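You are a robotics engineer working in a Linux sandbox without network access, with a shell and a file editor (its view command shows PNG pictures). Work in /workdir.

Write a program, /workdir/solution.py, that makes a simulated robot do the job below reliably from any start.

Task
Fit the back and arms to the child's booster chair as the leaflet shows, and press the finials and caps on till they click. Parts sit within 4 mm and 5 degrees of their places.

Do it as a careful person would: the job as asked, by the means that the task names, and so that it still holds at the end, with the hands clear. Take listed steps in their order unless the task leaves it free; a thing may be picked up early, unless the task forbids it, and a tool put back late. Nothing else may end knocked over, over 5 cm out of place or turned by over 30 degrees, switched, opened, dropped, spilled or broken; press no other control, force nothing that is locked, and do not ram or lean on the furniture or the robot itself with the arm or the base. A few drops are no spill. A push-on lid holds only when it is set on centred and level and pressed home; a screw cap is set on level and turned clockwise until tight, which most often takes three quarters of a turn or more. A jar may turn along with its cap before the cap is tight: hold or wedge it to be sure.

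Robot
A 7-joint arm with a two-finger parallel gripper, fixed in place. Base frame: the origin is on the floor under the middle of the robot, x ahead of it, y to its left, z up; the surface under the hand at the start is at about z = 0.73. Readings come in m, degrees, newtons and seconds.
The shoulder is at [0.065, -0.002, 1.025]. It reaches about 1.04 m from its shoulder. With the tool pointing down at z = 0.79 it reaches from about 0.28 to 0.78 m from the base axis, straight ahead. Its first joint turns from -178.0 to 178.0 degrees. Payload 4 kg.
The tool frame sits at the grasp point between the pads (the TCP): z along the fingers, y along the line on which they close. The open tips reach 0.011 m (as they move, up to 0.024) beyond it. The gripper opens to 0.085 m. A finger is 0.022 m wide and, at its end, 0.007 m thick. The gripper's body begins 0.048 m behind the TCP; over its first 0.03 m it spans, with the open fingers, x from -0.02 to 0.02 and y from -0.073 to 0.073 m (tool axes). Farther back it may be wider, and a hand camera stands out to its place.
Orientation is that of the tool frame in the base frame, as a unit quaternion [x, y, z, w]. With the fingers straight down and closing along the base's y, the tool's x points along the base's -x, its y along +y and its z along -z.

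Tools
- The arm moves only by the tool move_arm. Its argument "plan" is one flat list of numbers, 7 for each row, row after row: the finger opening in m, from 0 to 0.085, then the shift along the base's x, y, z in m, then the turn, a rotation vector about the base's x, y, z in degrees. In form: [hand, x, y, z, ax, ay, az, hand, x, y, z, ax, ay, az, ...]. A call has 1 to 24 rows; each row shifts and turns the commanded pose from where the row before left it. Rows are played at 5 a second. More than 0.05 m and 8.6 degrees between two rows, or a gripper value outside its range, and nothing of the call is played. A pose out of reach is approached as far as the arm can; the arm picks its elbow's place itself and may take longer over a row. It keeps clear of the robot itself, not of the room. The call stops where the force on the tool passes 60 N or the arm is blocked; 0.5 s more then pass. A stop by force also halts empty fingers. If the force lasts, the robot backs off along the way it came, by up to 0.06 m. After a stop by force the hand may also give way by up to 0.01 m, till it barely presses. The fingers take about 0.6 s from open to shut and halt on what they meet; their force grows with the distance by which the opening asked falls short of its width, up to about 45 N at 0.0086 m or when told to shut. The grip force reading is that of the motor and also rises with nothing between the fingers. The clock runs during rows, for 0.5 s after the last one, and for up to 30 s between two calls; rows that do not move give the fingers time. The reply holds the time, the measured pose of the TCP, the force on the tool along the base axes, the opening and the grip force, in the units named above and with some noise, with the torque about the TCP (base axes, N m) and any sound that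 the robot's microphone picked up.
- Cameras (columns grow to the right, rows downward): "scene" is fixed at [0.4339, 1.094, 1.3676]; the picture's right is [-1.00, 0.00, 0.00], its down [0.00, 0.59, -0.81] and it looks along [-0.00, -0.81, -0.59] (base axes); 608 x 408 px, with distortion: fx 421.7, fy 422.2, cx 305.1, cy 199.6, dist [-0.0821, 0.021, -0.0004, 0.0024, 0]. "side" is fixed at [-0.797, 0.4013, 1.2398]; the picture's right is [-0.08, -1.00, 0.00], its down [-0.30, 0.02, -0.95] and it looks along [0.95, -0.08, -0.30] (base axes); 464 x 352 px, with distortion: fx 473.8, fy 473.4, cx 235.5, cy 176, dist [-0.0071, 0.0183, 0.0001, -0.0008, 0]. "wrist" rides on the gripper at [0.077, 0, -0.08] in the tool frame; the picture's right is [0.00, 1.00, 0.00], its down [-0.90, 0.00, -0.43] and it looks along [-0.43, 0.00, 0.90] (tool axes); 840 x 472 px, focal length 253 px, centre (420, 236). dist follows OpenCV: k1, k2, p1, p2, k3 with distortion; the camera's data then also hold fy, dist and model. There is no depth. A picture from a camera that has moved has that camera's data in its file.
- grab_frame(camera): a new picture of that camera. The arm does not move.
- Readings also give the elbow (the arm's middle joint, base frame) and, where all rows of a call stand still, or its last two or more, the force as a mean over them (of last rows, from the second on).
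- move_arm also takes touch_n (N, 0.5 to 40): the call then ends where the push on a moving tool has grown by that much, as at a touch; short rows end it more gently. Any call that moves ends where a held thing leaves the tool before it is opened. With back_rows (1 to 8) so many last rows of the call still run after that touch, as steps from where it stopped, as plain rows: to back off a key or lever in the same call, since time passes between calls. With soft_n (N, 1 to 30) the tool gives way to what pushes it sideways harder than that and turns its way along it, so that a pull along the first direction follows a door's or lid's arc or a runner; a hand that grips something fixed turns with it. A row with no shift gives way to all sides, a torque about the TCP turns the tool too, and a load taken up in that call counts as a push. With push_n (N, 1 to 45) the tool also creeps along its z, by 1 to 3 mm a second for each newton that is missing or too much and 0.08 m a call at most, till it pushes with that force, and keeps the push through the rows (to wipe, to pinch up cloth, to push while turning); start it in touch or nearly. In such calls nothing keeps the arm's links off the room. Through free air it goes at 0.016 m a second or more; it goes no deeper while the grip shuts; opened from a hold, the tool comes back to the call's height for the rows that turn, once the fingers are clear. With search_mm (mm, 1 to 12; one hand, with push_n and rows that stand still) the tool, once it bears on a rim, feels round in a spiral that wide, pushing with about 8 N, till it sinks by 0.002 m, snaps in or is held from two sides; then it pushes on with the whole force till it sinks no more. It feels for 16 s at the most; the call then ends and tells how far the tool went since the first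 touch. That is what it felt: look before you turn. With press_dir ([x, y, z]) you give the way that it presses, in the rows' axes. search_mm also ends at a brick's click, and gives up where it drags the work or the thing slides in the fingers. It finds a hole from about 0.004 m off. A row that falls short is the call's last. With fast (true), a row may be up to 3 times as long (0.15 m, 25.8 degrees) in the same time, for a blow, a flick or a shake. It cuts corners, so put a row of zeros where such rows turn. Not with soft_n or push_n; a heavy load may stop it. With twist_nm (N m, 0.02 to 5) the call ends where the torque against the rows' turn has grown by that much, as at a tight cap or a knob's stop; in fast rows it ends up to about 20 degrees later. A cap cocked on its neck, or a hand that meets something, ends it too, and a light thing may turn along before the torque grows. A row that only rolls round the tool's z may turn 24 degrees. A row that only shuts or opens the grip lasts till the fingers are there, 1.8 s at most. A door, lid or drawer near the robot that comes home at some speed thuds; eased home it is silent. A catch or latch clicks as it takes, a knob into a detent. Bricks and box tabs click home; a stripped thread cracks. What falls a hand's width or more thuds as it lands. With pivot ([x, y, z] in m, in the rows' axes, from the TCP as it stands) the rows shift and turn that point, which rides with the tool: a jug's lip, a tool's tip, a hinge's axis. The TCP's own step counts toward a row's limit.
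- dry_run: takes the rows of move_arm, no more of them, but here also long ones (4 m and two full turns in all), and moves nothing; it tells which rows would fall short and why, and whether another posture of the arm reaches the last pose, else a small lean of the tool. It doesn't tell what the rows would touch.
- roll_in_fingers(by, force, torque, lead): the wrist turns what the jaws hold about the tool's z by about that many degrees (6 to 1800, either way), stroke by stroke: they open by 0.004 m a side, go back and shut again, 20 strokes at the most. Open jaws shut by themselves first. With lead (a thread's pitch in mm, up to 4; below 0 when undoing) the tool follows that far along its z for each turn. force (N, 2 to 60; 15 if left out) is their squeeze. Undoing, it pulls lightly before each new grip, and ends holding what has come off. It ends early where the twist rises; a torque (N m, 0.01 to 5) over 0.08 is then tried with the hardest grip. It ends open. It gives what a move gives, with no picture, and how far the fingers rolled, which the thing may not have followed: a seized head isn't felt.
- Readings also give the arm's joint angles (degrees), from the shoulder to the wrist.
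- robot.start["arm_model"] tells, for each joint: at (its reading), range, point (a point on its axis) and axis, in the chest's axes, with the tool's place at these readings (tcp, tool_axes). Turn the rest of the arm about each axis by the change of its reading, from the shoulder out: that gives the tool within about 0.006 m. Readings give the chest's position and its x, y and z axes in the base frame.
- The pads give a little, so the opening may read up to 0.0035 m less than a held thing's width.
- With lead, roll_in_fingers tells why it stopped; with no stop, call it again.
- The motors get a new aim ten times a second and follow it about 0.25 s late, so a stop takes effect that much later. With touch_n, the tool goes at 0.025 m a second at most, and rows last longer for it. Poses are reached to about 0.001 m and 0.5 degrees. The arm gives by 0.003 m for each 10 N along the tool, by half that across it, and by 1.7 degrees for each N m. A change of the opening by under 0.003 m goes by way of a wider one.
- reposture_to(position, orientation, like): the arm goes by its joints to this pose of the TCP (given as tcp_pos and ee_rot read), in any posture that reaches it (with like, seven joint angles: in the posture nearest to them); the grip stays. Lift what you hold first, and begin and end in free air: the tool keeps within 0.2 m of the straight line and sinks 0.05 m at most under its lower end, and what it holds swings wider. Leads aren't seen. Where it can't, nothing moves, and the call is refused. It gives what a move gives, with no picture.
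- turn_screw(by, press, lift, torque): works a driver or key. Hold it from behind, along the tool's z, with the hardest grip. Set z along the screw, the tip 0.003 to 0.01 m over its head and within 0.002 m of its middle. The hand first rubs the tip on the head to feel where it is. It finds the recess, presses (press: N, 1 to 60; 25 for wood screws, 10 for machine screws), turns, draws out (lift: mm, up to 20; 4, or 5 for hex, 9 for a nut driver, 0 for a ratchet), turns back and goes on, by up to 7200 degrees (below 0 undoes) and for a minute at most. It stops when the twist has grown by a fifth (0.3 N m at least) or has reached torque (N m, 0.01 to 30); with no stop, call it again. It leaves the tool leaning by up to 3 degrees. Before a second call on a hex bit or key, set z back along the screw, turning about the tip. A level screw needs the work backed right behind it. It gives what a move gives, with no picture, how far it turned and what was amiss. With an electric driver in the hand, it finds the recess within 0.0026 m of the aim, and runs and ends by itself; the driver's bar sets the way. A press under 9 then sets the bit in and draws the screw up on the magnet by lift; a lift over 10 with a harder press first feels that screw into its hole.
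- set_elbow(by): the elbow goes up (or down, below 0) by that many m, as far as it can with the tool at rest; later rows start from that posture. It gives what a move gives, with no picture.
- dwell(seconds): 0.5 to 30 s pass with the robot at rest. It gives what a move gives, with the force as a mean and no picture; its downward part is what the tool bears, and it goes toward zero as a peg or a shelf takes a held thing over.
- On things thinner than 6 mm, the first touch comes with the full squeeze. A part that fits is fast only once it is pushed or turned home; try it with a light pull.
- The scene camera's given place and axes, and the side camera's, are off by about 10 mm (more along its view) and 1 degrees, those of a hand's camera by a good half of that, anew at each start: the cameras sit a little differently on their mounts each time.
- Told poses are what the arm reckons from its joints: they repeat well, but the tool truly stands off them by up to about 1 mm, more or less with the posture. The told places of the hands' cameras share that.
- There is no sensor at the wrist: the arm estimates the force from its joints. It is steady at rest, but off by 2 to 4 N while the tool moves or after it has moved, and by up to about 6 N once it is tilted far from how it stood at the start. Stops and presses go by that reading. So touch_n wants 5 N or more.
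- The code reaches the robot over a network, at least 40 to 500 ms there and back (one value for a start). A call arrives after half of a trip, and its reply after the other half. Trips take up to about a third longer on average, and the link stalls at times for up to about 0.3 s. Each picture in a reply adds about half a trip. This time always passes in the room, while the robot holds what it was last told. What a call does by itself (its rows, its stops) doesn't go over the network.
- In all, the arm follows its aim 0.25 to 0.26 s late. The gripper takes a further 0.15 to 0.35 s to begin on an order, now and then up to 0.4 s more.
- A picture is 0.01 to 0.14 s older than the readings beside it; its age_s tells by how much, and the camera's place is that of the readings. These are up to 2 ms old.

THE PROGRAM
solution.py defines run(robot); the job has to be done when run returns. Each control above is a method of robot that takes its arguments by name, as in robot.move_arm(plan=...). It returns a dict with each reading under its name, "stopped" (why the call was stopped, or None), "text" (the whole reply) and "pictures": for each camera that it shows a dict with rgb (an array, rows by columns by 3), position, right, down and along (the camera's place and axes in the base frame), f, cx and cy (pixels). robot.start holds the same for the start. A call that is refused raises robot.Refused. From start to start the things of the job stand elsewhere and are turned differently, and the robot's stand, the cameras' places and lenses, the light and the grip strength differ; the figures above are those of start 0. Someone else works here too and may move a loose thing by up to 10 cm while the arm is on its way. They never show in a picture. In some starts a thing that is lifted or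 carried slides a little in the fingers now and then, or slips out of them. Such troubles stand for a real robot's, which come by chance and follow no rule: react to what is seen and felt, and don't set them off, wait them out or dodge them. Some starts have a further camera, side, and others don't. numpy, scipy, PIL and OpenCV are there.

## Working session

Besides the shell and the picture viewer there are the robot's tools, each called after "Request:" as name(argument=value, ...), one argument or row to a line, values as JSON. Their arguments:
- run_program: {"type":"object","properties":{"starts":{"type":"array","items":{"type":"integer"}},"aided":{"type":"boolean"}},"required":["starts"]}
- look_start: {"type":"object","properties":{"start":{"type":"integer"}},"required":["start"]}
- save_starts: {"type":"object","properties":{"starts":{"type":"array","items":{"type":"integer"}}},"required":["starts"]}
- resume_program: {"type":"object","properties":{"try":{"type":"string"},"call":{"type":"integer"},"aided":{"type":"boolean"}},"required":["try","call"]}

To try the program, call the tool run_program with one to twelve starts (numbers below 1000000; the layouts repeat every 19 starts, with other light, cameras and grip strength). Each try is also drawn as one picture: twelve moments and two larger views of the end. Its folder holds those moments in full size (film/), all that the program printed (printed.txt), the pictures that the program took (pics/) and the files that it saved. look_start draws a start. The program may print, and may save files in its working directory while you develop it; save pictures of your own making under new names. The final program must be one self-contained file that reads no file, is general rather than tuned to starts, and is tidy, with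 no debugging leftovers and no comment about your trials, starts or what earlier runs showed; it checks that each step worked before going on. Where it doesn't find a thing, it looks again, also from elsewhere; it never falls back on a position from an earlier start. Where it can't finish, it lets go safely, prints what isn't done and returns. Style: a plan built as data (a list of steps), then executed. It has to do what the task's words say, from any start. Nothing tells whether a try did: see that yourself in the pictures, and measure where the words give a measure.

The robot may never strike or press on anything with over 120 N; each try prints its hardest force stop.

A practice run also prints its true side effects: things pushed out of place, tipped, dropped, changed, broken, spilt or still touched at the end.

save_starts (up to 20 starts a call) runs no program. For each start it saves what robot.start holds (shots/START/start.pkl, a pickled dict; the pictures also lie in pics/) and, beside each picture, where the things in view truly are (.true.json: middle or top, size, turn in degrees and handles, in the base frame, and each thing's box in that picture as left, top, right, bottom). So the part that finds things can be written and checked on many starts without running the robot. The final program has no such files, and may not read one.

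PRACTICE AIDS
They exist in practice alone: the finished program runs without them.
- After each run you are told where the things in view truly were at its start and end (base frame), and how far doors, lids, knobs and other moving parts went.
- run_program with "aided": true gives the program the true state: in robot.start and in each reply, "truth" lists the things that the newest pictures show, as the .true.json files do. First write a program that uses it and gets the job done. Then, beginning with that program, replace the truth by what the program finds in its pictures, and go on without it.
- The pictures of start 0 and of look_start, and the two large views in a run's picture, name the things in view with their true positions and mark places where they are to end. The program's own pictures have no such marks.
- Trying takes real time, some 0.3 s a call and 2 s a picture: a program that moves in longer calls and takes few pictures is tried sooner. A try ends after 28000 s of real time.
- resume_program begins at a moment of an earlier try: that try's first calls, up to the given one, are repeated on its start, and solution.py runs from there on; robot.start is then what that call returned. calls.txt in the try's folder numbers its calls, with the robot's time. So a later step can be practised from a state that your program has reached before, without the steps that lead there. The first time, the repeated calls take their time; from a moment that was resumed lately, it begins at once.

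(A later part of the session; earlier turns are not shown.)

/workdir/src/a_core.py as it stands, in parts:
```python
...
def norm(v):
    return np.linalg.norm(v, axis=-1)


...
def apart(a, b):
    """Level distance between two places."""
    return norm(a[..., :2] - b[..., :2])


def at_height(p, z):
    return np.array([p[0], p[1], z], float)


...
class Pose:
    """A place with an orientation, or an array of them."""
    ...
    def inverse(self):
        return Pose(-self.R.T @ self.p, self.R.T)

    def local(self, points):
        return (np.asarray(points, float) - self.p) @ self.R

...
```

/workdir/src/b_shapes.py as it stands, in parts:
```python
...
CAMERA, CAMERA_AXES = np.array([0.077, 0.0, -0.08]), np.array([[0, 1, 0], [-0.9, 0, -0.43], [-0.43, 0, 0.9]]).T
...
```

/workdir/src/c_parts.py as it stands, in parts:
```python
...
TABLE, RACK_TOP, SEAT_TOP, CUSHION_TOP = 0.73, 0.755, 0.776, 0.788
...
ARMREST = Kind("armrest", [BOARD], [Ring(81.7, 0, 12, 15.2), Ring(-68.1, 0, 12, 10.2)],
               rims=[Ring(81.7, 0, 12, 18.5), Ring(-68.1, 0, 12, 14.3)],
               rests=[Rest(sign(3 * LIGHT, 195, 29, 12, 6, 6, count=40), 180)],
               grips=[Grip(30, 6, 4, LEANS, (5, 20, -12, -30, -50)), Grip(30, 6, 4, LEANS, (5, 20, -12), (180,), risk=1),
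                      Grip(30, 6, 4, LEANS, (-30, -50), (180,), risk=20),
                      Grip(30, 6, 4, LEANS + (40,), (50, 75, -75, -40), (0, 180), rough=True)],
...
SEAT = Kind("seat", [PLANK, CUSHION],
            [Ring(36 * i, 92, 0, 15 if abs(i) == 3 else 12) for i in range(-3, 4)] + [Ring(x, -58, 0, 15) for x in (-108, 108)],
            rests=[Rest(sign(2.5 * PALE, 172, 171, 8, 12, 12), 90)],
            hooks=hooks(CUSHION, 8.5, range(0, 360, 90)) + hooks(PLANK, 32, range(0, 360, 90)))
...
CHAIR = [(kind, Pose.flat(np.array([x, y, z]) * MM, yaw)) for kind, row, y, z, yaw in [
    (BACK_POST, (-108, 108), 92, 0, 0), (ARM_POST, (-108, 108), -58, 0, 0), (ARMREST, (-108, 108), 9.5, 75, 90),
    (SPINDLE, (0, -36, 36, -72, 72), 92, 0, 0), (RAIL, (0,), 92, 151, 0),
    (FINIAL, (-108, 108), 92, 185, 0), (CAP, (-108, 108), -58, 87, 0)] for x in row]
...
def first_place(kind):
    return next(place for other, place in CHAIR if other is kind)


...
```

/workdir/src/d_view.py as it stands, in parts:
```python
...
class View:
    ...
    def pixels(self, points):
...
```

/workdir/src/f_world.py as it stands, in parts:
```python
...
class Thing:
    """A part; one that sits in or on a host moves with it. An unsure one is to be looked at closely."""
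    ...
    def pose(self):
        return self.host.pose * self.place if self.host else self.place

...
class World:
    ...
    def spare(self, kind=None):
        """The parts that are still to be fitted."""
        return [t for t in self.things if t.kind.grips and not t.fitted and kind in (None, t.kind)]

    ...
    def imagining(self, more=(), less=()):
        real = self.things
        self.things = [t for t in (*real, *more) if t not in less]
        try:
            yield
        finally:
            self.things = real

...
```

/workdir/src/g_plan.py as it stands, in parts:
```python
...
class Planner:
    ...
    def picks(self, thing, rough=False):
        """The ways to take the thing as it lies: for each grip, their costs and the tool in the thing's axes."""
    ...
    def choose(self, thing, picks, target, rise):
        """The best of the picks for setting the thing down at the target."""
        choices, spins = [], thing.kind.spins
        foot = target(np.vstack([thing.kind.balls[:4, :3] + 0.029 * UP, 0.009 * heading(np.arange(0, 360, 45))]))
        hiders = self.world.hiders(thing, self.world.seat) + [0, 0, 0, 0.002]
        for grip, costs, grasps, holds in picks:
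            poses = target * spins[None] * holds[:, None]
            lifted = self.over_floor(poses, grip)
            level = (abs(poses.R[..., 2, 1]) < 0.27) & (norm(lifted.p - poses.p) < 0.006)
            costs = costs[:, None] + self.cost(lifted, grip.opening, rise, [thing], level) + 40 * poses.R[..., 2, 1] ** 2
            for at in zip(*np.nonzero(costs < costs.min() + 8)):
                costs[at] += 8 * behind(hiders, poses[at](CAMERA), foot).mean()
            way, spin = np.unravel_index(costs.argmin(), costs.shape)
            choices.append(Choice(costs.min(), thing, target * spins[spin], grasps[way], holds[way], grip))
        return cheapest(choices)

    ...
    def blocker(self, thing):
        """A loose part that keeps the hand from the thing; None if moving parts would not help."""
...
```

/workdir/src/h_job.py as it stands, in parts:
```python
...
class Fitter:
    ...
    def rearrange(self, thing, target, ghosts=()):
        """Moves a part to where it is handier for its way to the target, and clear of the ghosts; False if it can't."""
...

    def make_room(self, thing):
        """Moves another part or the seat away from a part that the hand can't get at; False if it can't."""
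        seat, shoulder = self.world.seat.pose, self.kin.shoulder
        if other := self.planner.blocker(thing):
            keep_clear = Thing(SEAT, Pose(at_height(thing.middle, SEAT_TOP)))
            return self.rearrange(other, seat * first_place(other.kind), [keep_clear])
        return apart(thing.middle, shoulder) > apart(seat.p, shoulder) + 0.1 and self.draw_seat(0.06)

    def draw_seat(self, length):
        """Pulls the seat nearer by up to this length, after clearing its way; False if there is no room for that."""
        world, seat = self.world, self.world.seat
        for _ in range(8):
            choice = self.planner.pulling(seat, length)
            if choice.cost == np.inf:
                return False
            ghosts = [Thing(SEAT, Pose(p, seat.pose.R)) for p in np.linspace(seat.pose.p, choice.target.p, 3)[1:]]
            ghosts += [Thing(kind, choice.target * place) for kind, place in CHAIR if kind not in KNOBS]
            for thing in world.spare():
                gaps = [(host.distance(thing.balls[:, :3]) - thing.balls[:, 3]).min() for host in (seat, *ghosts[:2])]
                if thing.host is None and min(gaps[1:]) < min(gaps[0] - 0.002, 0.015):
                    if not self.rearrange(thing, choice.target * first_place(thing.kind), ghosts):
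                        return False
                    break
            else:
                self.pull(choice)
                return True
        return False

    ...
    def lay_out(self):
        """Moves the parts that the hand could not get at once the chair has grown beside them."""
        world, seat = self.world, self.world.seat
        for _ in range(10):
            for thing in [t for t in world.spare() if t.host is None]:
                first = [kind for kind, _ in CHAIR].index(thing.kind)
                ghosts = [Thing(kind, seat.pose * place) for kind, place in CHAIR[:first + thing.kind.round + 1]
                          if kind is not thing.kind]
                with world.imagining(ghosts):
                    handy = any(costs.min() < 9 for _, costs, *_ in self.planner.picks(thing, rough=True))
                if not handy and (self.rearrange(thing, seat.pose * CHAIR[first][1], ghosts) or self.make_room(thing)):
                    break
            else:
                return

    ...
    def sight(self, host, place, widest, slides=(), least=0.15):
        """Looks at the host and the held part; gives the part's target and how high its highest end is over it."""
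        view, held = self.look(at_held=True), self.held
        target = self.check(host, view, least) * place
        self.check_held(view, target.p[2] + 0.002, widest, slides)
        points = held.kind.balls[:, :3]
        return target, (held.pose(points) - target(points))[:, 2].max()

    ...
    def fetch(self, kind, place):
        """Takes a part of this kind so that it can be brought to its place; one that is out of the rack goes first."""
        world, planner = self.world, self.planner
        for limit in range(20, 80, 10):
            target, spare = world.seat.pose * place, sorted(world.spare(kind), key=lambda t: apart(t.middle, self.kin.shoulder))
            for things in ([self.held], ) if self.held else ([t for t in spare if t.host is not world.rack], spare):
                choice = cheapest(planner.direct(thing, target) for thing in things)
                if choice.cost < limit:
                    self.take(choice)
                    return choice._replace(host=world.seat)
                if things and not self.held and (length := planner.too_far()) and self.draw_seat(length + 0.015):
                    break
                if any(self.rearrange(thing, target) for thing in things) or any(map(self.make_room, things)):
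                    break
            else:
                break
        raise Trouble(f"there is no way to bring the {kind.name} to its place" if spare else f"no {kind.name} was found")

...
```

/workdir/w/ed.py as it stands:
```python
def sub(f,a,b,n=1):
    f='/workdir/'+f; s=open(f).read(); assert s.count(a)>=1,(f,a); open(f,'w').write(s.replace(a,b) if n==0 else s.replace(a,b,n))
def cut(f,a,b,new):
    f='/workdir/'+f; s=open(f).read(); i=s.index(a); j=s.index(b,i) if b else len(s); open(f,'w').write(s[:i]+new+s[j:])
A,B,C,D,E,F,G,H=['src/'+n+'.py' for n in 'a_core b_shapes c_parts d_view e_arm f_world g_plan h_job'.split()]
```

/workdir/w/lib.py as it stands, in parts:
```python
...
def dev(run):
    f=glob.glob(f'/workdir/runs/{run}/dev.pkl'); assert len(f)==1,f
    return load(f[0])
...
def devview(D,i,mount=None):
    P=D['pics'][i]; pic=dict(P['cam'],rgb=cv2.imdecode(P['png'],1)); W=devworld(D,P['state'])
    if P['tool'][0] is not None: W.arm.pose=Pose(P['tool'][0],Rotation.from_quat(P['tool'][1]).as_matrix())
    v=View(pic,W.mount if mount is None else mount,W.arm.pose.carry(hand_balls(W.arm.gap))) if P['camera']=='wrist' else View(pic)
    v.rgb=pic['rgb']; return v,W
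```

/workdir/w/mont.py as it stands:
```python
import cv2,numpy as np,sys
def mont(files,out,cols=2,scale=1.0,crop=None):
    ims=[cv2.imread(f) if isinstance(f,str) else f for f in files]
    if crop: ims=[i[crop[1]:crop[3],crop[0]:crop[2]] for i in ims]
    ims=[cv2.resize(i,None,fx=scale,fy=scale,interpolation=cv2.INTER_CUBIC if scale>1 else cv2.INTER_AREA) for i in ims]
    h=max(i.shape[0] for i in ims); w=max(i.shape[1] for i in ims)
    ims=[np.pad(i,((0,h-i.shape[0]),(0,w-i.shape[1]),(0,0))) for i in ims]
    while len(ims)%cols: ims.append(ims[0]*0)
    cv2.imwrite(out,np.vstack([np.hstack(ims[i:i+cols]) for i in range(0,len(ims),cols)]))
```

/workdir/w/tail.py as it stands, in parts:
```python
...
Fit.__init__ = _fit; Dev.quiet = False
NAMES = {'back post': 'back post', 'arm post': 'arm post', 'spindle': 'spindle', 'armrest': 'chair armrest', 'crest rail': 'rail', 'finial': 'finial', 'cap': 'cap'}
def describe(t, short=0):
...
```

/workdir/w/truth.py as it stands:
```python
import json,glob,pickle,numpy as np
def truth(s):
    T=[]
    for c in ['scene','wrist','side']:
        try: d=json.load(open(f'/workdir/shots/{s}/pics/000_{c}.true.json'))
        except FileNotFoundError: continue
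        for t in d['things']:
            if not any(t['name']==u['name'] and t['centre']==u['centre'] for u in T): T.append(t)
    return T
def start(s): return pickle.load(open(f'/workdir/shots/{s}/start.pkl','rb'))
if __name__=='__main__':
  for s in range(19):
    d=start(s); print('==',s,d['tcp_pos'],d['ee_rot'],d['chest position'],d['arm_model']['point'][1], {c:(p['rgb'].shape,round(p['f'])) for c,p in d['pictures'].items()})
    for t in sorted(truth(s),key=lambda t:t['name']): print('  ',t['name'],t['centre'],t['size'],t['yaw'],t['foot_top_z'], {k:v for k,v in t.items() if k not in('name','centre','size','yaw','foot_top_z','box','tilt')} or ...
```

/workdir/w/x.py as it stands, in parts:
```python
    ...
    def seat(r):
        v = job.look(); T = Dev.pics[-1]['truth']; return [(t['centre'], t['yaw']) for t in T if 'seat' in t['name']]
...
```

View /workdir/w/a.png

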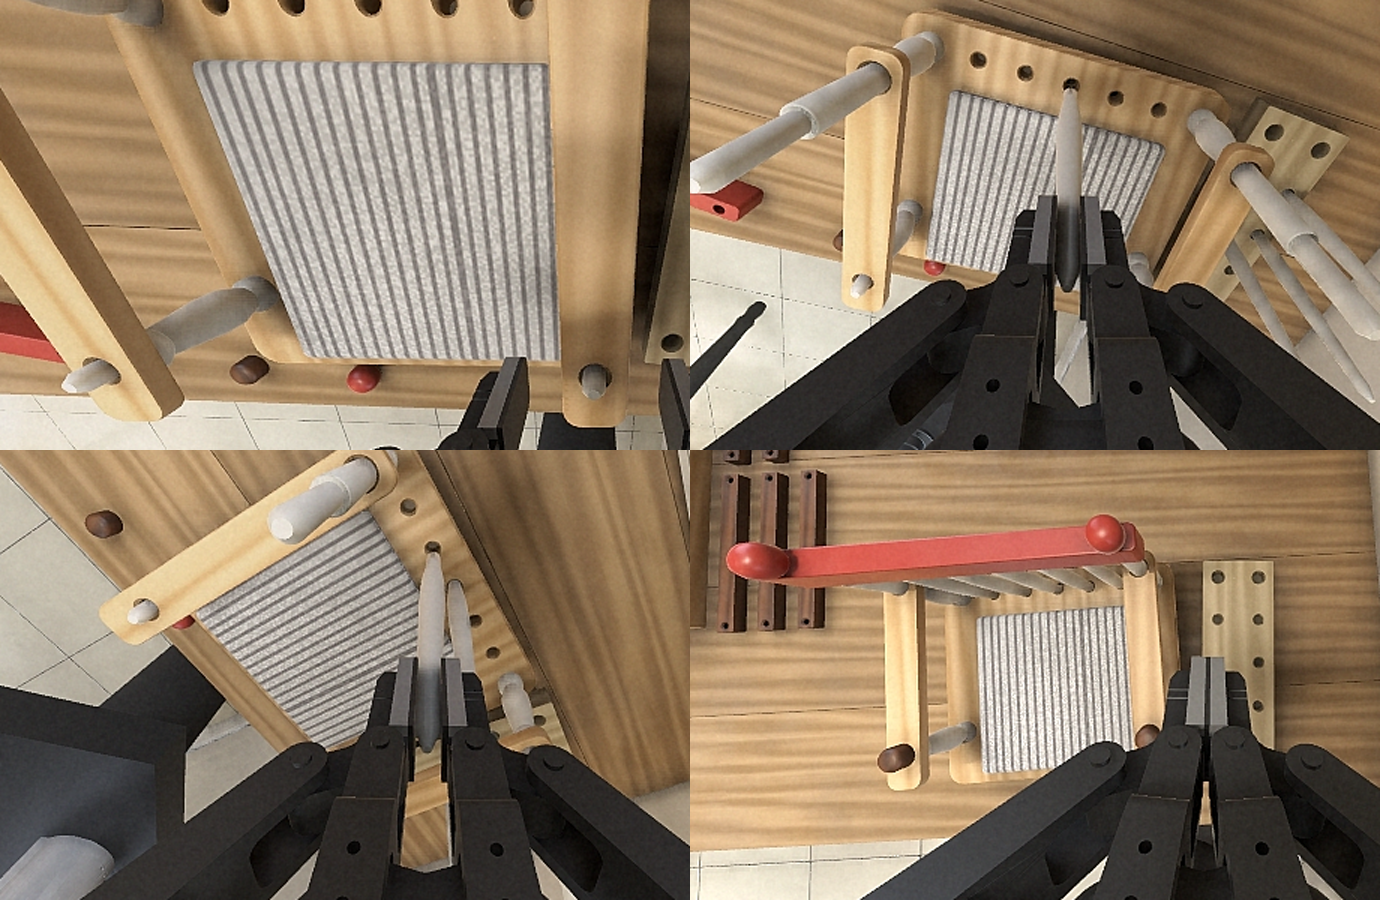

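```bash
cd /workdir/w; cat > t.py <<'E'
from lib import *
D=dev('034_start170'); ims=[]
for k,st in enumerate(D['states']):
    if st['name'] not in('take','lower'): continue
    i=next((j for j,P in enumerate(D['pics']) if P['state']['call']>st['call']),None)
    v,W=devview(D,i); c=[t for t in W.spare(ARMREST) if (t.unsure or t is W.held) and apart(t.middle,W.arm.pose.p)<.12]
    if not c: continue
    t=c[0]; u=min((u for u in D['pics'][i]['truth'] if 'chair armrest' in u['name']),key=lambda u:norm(u['centre']-t.middle))
    for x in (.0817,-.0681):
        p=v.pixels(t.pose([x,0,.012])); r=int(253*.025/v.pose.local(t.pose([x,0,.012]))[2])
        if r<3 or not(0<p[0]<840 and 0<p[1]<472): continue
        m=cv2.resize(cv2.getRectSubPix(v.rgb[...,::-1].copy(),(2*r,2*r),tuple(map(float,p))),(260,260),interpolation=cv2.INTER_CUBIC)
        cv2.putText(m,f"{i} {st['name']} t{u['tilt']} {'big' if x>0 else 'small'}",(3,18),0,.6,(0,0,255),2); ims.append(m)
while len(ims)%5: ims.append(0*ims[0])
cv2.imwrite('a.png',np.vstack([np.hstack(ims[k:k+5]) for k in range(0,len(ims),5)]))
E
python3 t.py
```

```text
(no output)
```

View /workdir/w/a.png

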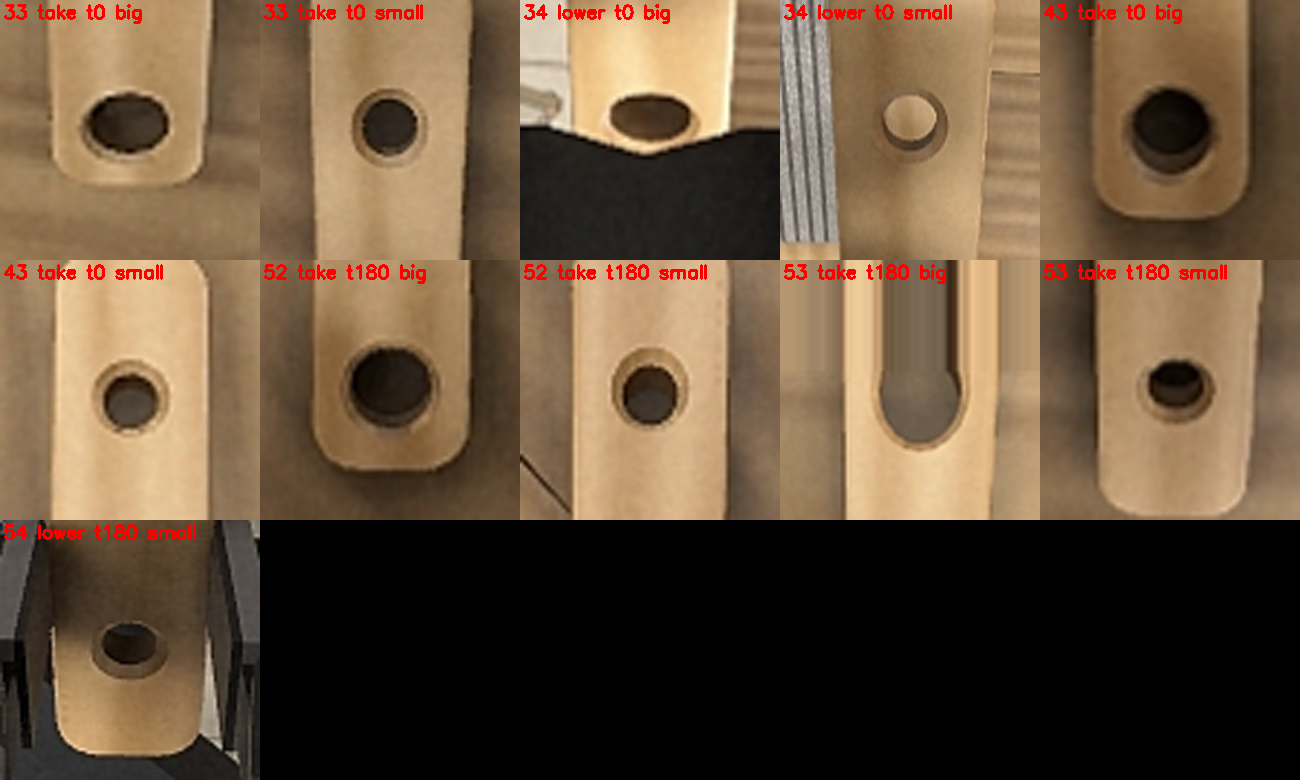

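```bash
cd /workdir/w; cat > e.py <<'E'
from ed import *
cut(H,"    def make_room(self","    def draw_seat(self",'''    def unblock(self, thing):
        """Moves another part away from one that the hand can't get at; False if it can't."""
        other, keep_clear = self.planner.blocker(thing), Thing(SEAT, Pose(at_height(thing.middle, SEAT_TOP)))
        return other is not None and self.rearrange(other, self.world.seat.pose * first_place(other.kind), [keep_clear])

    def draw_seat_from(self, thing):
        """Pulls the seat away from a part behind it that the hand can't get at; False if it can't."""
        behind_seat = apart(thing.middle, self.kin.shoulder) > apart(self.world.seat.pose.p, self.kin.shoulder) + 0.1
        return behind_seat and not self.planner.picks(thing, rough=True) and self.draw_seat(0.06)

''')
sub(H,"""                with world.imagining(ghosts):
                    handy""","""                with world.imagining(ghosts, [t for t in world.spare() if t.kind in [kind for kind, _ in CHAIR[:first]]]):
                    handy""")
sub(H,"or self.make_room(thing)):","or self.draw_seat_from(thing)):")
sub(H,"""                if any(self.rearrange(thing, target) for thing in things) or any(map(self.make_room, things)):""","""                if any(self.rearrange(t, target) for t in things) or any(self.unblock(t) or self.draw_seat_from(t) for t in things):""")
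sub(G,"""            for at in zip(*np.nonzero(costs < costs.min() + 8)):""","""            if target.lean < 45:
                _, down, along = np.moveaxis((poses.inverse()(target.p) - CAMERA) @ CAMERA_AXES, -1, 0)
                costs += 20 * (down < -0.75 * along)
            for at in zip(*np.nonzero(costs < costs.min() + 8)):""")
sub(G,'''"""The best of the picks for setting the thing down at the target."""''','''"""The best of the picks for setting the thing down at the target, with its foot in the camera's sight."""''')
E
python3 e.py; sed -n '/^class Pose/,/^def gather/p' ../src/a_core.py
```

```text
class Pose:
    """A place with an orientation, or an array of them."""

    def __init__(self, p=(0, 0, 0), R=None):
        self.p = np.array(p, float)
        self.R = np.eye(3) if R is None else np.array(R, float)

    @classmethod
    def flat(cls, p, yaw):
        return cls(p, hand(np.asarray(yaw, float)) @ DOWN)

    @property
    def yaw(self):
        return bearing(self.R[:, 0])

    @property
    def lean(self):
        return float(np.degrees(np.arccos(np.clip(self.R[2, 2], -1, 1))))

    def __call__(self, points):
        return np.asarray(points, float) @ self.R.T + self.p

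    def __mul__(self, other):
        return Pose((self.R @ other.p[..., None])[..., 0] + self.p, self.R @ other.R)

    def __getitem__(self, index):
        return Pose(self.p[index], self.R[index])

    def inverse(self):
        return Pose(-self.R.T @ self.p, self.R.T)

    def local(self, points):
        return (np.asarray(points, float) - self.p) @ self.R

    def shifted(self, d):
        return Pose(self.p + d, self.R)

    def raised(self, dz):
        return self.shifted(np.multiply.outer(dz, UP))

    def nudged(self, d):
        """Moved by d[:3] (m) and turned by d[3:] (degrees), both in its own axes."""
        return self * Pose(d[:3], turn(d[3:6]))

    def turned(self, rotation, about):
        return Pose(about + rotation @ (self.p - about), rotation @ self.R)

    def carry(self, balls):
        """Balls (x, y, z, radius) given in this frame, in the outer one."""
        centres = balls[:, :3] @ self.R.swapaxes(-1, -2) + self.p[..., None, :]
        return np.concatenate([centres, np.broadcast_to(balls[:, 3:], centres.shape[:-1] + (1,))], -1)


def gather(poses):
```

```bash
cd /workdir && wc -l src/*.py && cat src/g_plan.py
```

```text
   154 src/a_core.py
   217 src/b_shapes.py
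    87 src/c_parts.py
   236 src/d_view.py
   132 src/e_arm.py
   412 src/f_world.py
   265 src/g_plan.py
   483 src/h_job.py
  1986 total
# --------------------------------------------------------------------------- choosing grasps and ways

TIP_GAP = 0.0015
DETOURS = np.array([(reach * np.sin(a), reach * np.cos(a), rise) for rise in (0, 0.025, 0.06, 0.1, 0.15, 0.2, 0.26)
                    for reach, count in ((0, 1), (0.05, 8), (0.12, 8), (0.22, 8)) for a in np.arange(count) * np.pi / 4])[1:]


# A way to move a thing: where it lands, the tool in its axes before and after the fingers shut, and what it lands in.
Choice = namedtuple("Choice", "cost thing target grasp hold grip host", defaults=[None] * 6)
NO_WAY = Choice(np.inf)


def cheapest(choices):
    return min(choices, key=lambda choice: choice.cost, default=NO_WAY)


class Planner:
    """Weighs ways to handle things; with unrest it varies its grasps, so as not to repeat one that has failed."""

    def __init__(self, world, kin):
        self.world, self.kin, self.unrest, self.chance = world, kin, 0.0, np.random.default_rng(0)

    def strain(self, poses, rise):
        """How awkward these tool poses are for the arm, also when raised; infinite if out of reach."""
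        slack = np.minimum(self.kin.slack(poses), self.kin.slack(poses.raised(rise)))
        strain = 3 * (1 - np.minimum(slack, 1)) ** 2 + (self.kin.joints(poses)[6] / 130) ** 2 + 9 * (1 + poses.R[..., 2, 2])
        return np.where(slack > 0, strain, np.inf)

    def cost(self, poses, opening, rise, ignoring=(), wanted=True):
        """The strain, and how tight it is for the open hand on its way down to these poses."""
        cost, body = np.where(wanted, self.strain(poses, rise), np.inf), hand_balls(opening)
        body, fine = body[body[:, 2] < fingertip(opening) - 0.01], np.isfinite(cost)
        if fine.any():
            gaps = np.min([self.world.clearance(poses[fine].raised(dz).carry(body), ignoring) for dz in (0, 0.02, 0.04, 0.065)], 0)
            cost[fine] += np.where(gaps > 0.002, (np.maximum(0.01 - gaps, 0) / 0.003) ** 2, np.inf)
        return cost + self.unrest * (self.chance.random(cost.shape) - 0.5)

    def over_floor(self, poses, grip):
        """These tool poses, lifted till the fingertips clear what is under them."""
        tips = [[x, y, fingertip(grip.width), 0] for x in (-0.011, 0.011) for y in np.array([-0.5, 0.5]) * (grip.opening + 0.01)]
        tips = poses.carry(np.array(tips))[..., :3]
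        lift = np.maximum((self.world.floor(tips) + TIP_GAP - tips[..., 2]).max(-1), 0)
        return poses.shifted(lift[..., None] * (UP - poses.R[..., 2, 1:2] * poses.R[..., 1]))

    def picks(self, thing, rough=False):
        """The ways to take the thing as it lies: for each grip, their costs and the tool in the thing's axes."""
        if isinstance(thing.host, Arm):
            holds = gather([thing.place.inverse()])
            return [(thing.host.held_by, np.zeros(1), holds, holds)] * (rough or not thing.host.held_by.rough)
        picks = []
        for grip in thing.kind.grips:
            if rough or not grip.rough:
                aimed = thing.pose * thing.kind.spins[None] * grip.grasps[:, None]
                poses, slope = self.over_floor(aimed, grip), abs(aimed.R[..., 2, :])
                corner = [0.011, 0 if thing.kind.round else -grip.width / 2, fingertip(grip.width) - grip.depth]
                bite = slope @ corner - (poses.p - aimed.p)[..., 2]
                costs = self.cost(poses, grip.opening, 0.05, wanted=(bite > 0.002) & (slope[..., 1] < 0.51))
                costs += grip.costs[:, None] + 40 * slope[..., 1] ** 2
                ways = np.nonzero(costs.min(1) < np.inf)[0]
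                best = ways, costs[ways].argmin(1)
                grasps = thing.pose.inverse() * poses[best]
                holds = thing.kind.spins[best[1]] * grip.holds[ways]
                holds = holds.shifted((poses.p - aimed.p)[best] @ thing.pose.R)
                picks += [(grip, costs[best], grasps, holds)] * bool(len(ways))
        return picks

    def choose(self, thing, picks, target, rise):
        """The best of the picks for setting the thing down at the target, with its foot in the camera's sight."""
        choices, spins = [], thing.kind.spins
        foot = target(np.vstack([thing.kind.balls[:4, :3] + 0.029 * UP, 0.009 * heading(np.arange(0, 360, 45))]))
        hiders = self.world.hiders(thing, self.world.seat) + [0, 0, 0, 0.002]
        for grip, costs, grasps, holds in picks:
            poses = target * spins[None] * holds[:, None]
            lifted = self.over_floor(poses, grip)
            level = (abs(poses.R[..., 2, 1]) < 0.27) & (norm(lifted.p - poses.p) < 0.006)
            costs = costs[:, None] + self.cost(lifted, grip.opening, rise, [thing], level) + 40 * poses.R[..., 2, 1] ** 2
            if target.lean < 45:
                _, down, along = np.moveaxis((poses.inverse()(target.p) - CAMERA) @ CAMERA_AXES, -1, 0)
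                costs += 20 * (down < -0.75 * along)
            for at in zip(*np.nonzero(costs < costs.min() + 8)):
                costs[at] += 8 * behind(hiders, poses[at](CAMERA), foot).mean()
            way, spin = np.unravel_index(costs.argmin(), costs.shape)
            choices.append(Choice(costs.min(), thing, target * spins[spin], grasps[way], holds[way], grip))
        return cheapest(choices)

    def direct(self, thing, target):
        """The best way to bring the thing straight to its place on the chair."""
        return self.choose(thing, self.picks(thing), target, thing.kind.stages[0])

    def pressing(self, thing):
        """The best pose of the shut fingers on top of the thing."""
        top = at_height(thing.middle, thing.pose(thing.kind.solids[0].top)[2])
        yaw, pitch = (v.ravel() for v in np.meshgrid(np.arange(-150, 151, 30), (0, 10, 20)))
        R = hand(self.kin.outward(top) + yaw, pitch)
        tools = Pose(top - fingertip(0.0) * R[..., 2], R)
        return tools[self.cost(tools, 0.0, 0.03, [thing]).argmin()]

    def free_spots(self, thing, rest):
        """Poses with room round them at which the thing may lie, the handiest first."""
        yaws = range(0, 360, 30) if rest.period else (0,)
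        side, radius, yaw = (v.ravel() for v in np.meshgrid(np.arange(-60, 61, 3), np.arange(0.38, 0.69, 0.025), yaws))
        side = side + self.kin.outward(self.world.seat.pose.p)
        middle = rest.pose(thing.kind.middle) * [1, 1, 0]
        spots = Pose.flat(at_height(self.kin.shoulder, TABLE) + radius[:, None] * heading(side), side + yaw)
        poses = spots * rest.pose.shifted(-middle)
        room = self.world.room(poses.carry(thing.kind.balls), [thing])
        costs = apart(spots.p, thing.middle) / 0.1 + (0.04 - room) / 0.005 + abs(radius - 0.55) / 0.1
        order = [i for i in np.argsort(costs) if room[i] > 0.012]
        while order:
            yield poses[order[0]]
            order = [i for i in order if apart(spots.p[i], spots.p[order[0]]) > 0.05 or yaw[i] != yaw[order[0]]]

    def parking(self, thing, picks, target):
        """The best way to set the thing down in the rack or on the table so that it can go on from there to the target."""
        choices, before, rack = [], (thing.pose, thing.host), self.world.rack
        holes = [pose for host, pose in self.world.free_holes(thing.kind, exact=True) if host is rack]
        holes = [pose for pose in holes if self.world.gaps(pose.carry(thing.kind.balls), np.ones(len(thing.kind.balls)), [thing, rack]) > 0.005]
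        for host, spots in [(rack, holes)] + [(None, self.free_spots(thing, rest)) for rest in thing.kind.rests[:2]]:
            tried = 0
            for spot in islice(spots, 60 * bool(picks)):
                choice = self.choose(thing, picks, spot, thing.kind.stages[0] if host else 0.03)
                if choice.cost < np.inf:
                    thing.put(spot, host)
                    onward = self.direct(thing, target).cost
                    thing.put(*before)
                    choices.append(choice._replace(cost=choice.cost + min(onward, 40) + tried / 4, host=host))
                    tried += 1
                    if tried > min(4 * cheapest(choices).cost - 8, 30):
                        break
        return cheapest(choices)

    def blocker(self, thing):
        """A loose part that keeps the hand from the thing; None if moving parts would not help."""
        others = sorted((t for t in self.world.spare() if t is not thing), key=lambda t: t.distance(thing.balls[:, :3]).min())
        for count in range(min(len(others), 8) + 1):
            with self.world.imagining(less=others[:count]):
                if self.picks(thing, rough=True):
                    return others[count - 1] if count else None
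        return None

    def viewpoints(self, point):
        """Tool poses from which the camera sees the point from all sides, each as near as there is room for."""
        body, hidden = hand_balls(0.0), self.world.hiders() * [1, 1, 1, 0.9]
        hidden = hidden[norm(hidden[:, :3] - point) > hidden[:, 3] + 0.005]
        far, steep, yaw, pitch = (v.ravel() for v in np.meshgrid((0.17, 0.23, 0.3), (42, 55, 68), range(-120, 121, 30), (0, 20, 40)))
        out, poses = self.kin.outward(point), []
        for side in out + np.array([180, 120, 60, 0, -60, -120]):
            eyes = point + far[:, None] * (np.cos(np.radians(steep))[:, None] * heading(side) + np.outer(np.sin(np.radians(steep)), UP))
            tools = Pose(eyes, hand(out + yaw, pitch)) * Pose(-CAMERA)
            rays = np.einsum("nij,ni->nj", tools.R, unit(point - eyes))
            right, down, along = (rays @ CAMERA_AXES).T
            costs = self.strain(tools, 0.0) + far / 0.02 + steep / 6 + (1 - along) * 6
            wanted = (abs(right) < 1.2 * along) & (abs(down) < 0.7 * along) & np.isfinite(costs)
            wanted &= ~behind(body[norm(body[:, :3] - CAMERA) > body[:, 3] + 0.02] + [0, 0, 0, 0.008], CAMERA, CAMERA + rays)
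            wanted &= ~behind(hidden, point, eyes)
            wanted[wanted] = self.world.clearance(tools[wanted].carry(body)) > 0.025
            poses += [tools[np.where(wanted, costs, np.inf).argmin()]] * bool(wanted.any())
        return poses

    def pulling(self, thing, length):
        """The best way to hook the thing and draw it this far toward the robot, or as far as there is room."""
        world, choices, inward = self.world, [], unit((self.kin.shoulder - thing.pose.p) * [1, 1, 0])
        others = [t for t in world.things if t is thing or (thing.kind is SEAT and t.host is None and t.kind.grips)]
        for hook in thing.kind.hooks:
            tool = thing.pose * hook
            outline = np.pad(thing.pose(thing.kind.solids[0].rim) * [1, 1, 0] + (TABLE + 0.008) * UP, ((0, 0), (0, 1)))
            for swerve in (0, 8, -8, 16, -16):
                way = -heading(bearing(tool.R[:, 0]) + swerve)
                if way @ inward > 0.6:
                    shifts = np.outer(np.arange(0, length / (way @ inward) + 0.005, 0.005), way)
                    costs = self.cost(Pose.flat(shifts, 0 * shifts[:, 0]) * tool, HOOK_OPENING, 0.05, [thing])
                    outlines = outline + np.pad(shifts, ((0, 0), (0, 1)))[:, None]
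                    room = world.gaps(outlines, np.ones(outlines.shape[:2]), others)
                    overhang = -world.ground.chart.read(world.ground.edge, outlines).min(1)
                    wanted = min(room[0], 0.006 if thing.kind is SEAT else 0.035)
                    free = np.cumprod(np.isfinite(costs) & (room >= wanted) & (overhang < 0.01)).sum()
                    if free > 2:
                        cost = costs[:free].max() + (swerve / 12) ** 2 + (len(shifts) - free) + 4 * (hook.p[2] < -0.01)
                        choices.append(Choice(cost, thing, thing.pose.shifted(shifts[free - 1]), hook))
        return cheapest(choices)

    def too_far(self):
        """How much nearer the seat has to be for the arm to reach all its places."""
        seat = self.world.seat.pose
        places = [(kind, place) for kind, place in CHAIR if not self.world.standing_at(seat * place)]
        for length in np.arange(0, 0.25, 0.005):
            nearer = seat.shifted(-length * heading(self.kin.outward(seat.p)))
            tools = [(nearer * place * kind.spins[None] * kind.grips[0].holds[:, None], kind.stages[0]) for kind, place in places]
            if all(self.kin.slack(poses.raised(rise))[(poses.R[..., 2, 2] < -0.93)].max() > 0.15 for poses, rise in tools):
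                return length
        return 0.0


class Route:
    """The quickest clear way for the hand (body, as balls) from start to goal, by up to two detour points.

    Its legs are straight in polar poses; rows are shorter where it is tight."""

    def __init__(self, world, kin, start, goal, body, ignoring=()):
        self.world, self.kin, self.body, self.ignoring = world, kin, body, ignoring
        self.ends = gather([start, goal])
        self.gaps, self.least = world.clearance(self.ends.carry(body), ignoring), min(0.0, *kin.slack(self.ends)) - 0.01
        first, last = kin.polar(start), kin.polar(goal)
        for self.margin in (0.016, 0.007):
            for stops in self.ways(first, last):
                legs = [self.leg(a, b) for a, b in zip(stops, stops[1:])]
                if all(legs):
                    self.rows = [pose for leg in legs for pose in leg + leg[-1:]][:-1]
                    return
        raise NoWay("there is no clear way")

    def ways(self, first, last):
        """The stops of ways that look clear at a few places, the quickest first."""
        yield [first, last]
        a, b = self.detours(first), self.detours(last)
        out, home = (self.length(end, vias) + 1.5 * (np.arange(len(vias)) > 0) for end, vias in ((first, a), (last, b)))
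        lengths = (out[:, None] + self.length(a[:, None], b[None]) + home).ravel()
        order = np.argsort(lengths)
        order = order[self.kin.slack(self.kin.pose((a[:, None] + b[None]).reshape(-1, 6)[order] / 2)) > self.least]
        for batch in range(0, min(len(order), 6000), 150):
            pairs = np.column_stack(np.unravel_index(order[batch:batch + 150], (len(a), len(b))))
            for i, j in pairs[self.looks_clear(a[pairs[:, 0]], b[pairs[:, 1]])]:
                yield [first] + [a[i]] * bool(i) + [b[j]] * bool(j) + [last]

    def detours(self, end):
        """One end of the way and the points round it; the hand may come upright there, and leans out where it must."""
        kin, vias = self.kin, end + np.pad(DETOURS * [np.degrees(1 / end[1]), 1, 1], ((0, 0), (0, 3)))
        if norm(end[4:]) > 24:
            vias = np.vstack([vias, vias * [1, 1, 1, 1, 0, 0]])
        for _ in range(4):
            vias[norm(kin.wrist(kin.pose(vias))) > kin.upper + kin.fore - 0.015, 4:] += 7 * heading(end[3])[:2]
        return np.vstack([end, vias[self.looks_clear(np.tile(end, (len(vias), 1)), vias)]])

    def looks_clear(self, a, b):
        left = np.arange(len(a))
        for share in (0.5, 0.2, 0.8, 1.0, 0.35, 0.65, 0.1, 0.9):
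            if len(left):
                left = left[self.room(a[left] + share * (b[left] - a[left])) >= 0]
        return left

    def room(self, polars):
        """The clearance at these poses; below zero where it is less than is wanted there."""
        poses = self.kin.pose(polars)
        wanted = np.minimum(self.margin, (self.gaps - 0.002 + 0.15 * norm(poses.p[:, None] - self.ends.p)).min(1))
        clear = self.world.clearance(poses.carry(self.body), self.ignoring)
        return np.where((clear >= wanted) & (self.kin.slack(poses) > self.least), np.maximum(clear, 0), -1)

    @staticmethod
    def length(a, b):
        """How many rows a leg takes at full speed."""
        d, radius = b - a, (a[..., 1] + b[..., 1]) / 2
        shift = np.hypot(np.radians(d[..., 0]) * radius, norm(d[..., 1:3]))
        return np.maximum(shift / 0.046, np.hypot(d[..., 0] + d[..., 3], norm(d[..., 4:])) / 8.0)

    def leg(self, a, b):
        rows = self.length(a, b)
        shares = np.linspace(0, 1, int(5 * rows) + 2)
        clear = self.room(a + np.outer(shares, b - a))
        if clear.min() < 0:
            return None
        pace = np.cumsum(np.r_[0, np.maximum(1, 0.025 / np.maximum(clear[1:], 0.006))]) * shares[1] * rows
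        shares = np.interp(np.linspace(0, pace[-1], int(pace[-1]) + 2)[1:], pace, shares)
        return list(self.kin.pose(a + np.outer(shares, b - a)))
```

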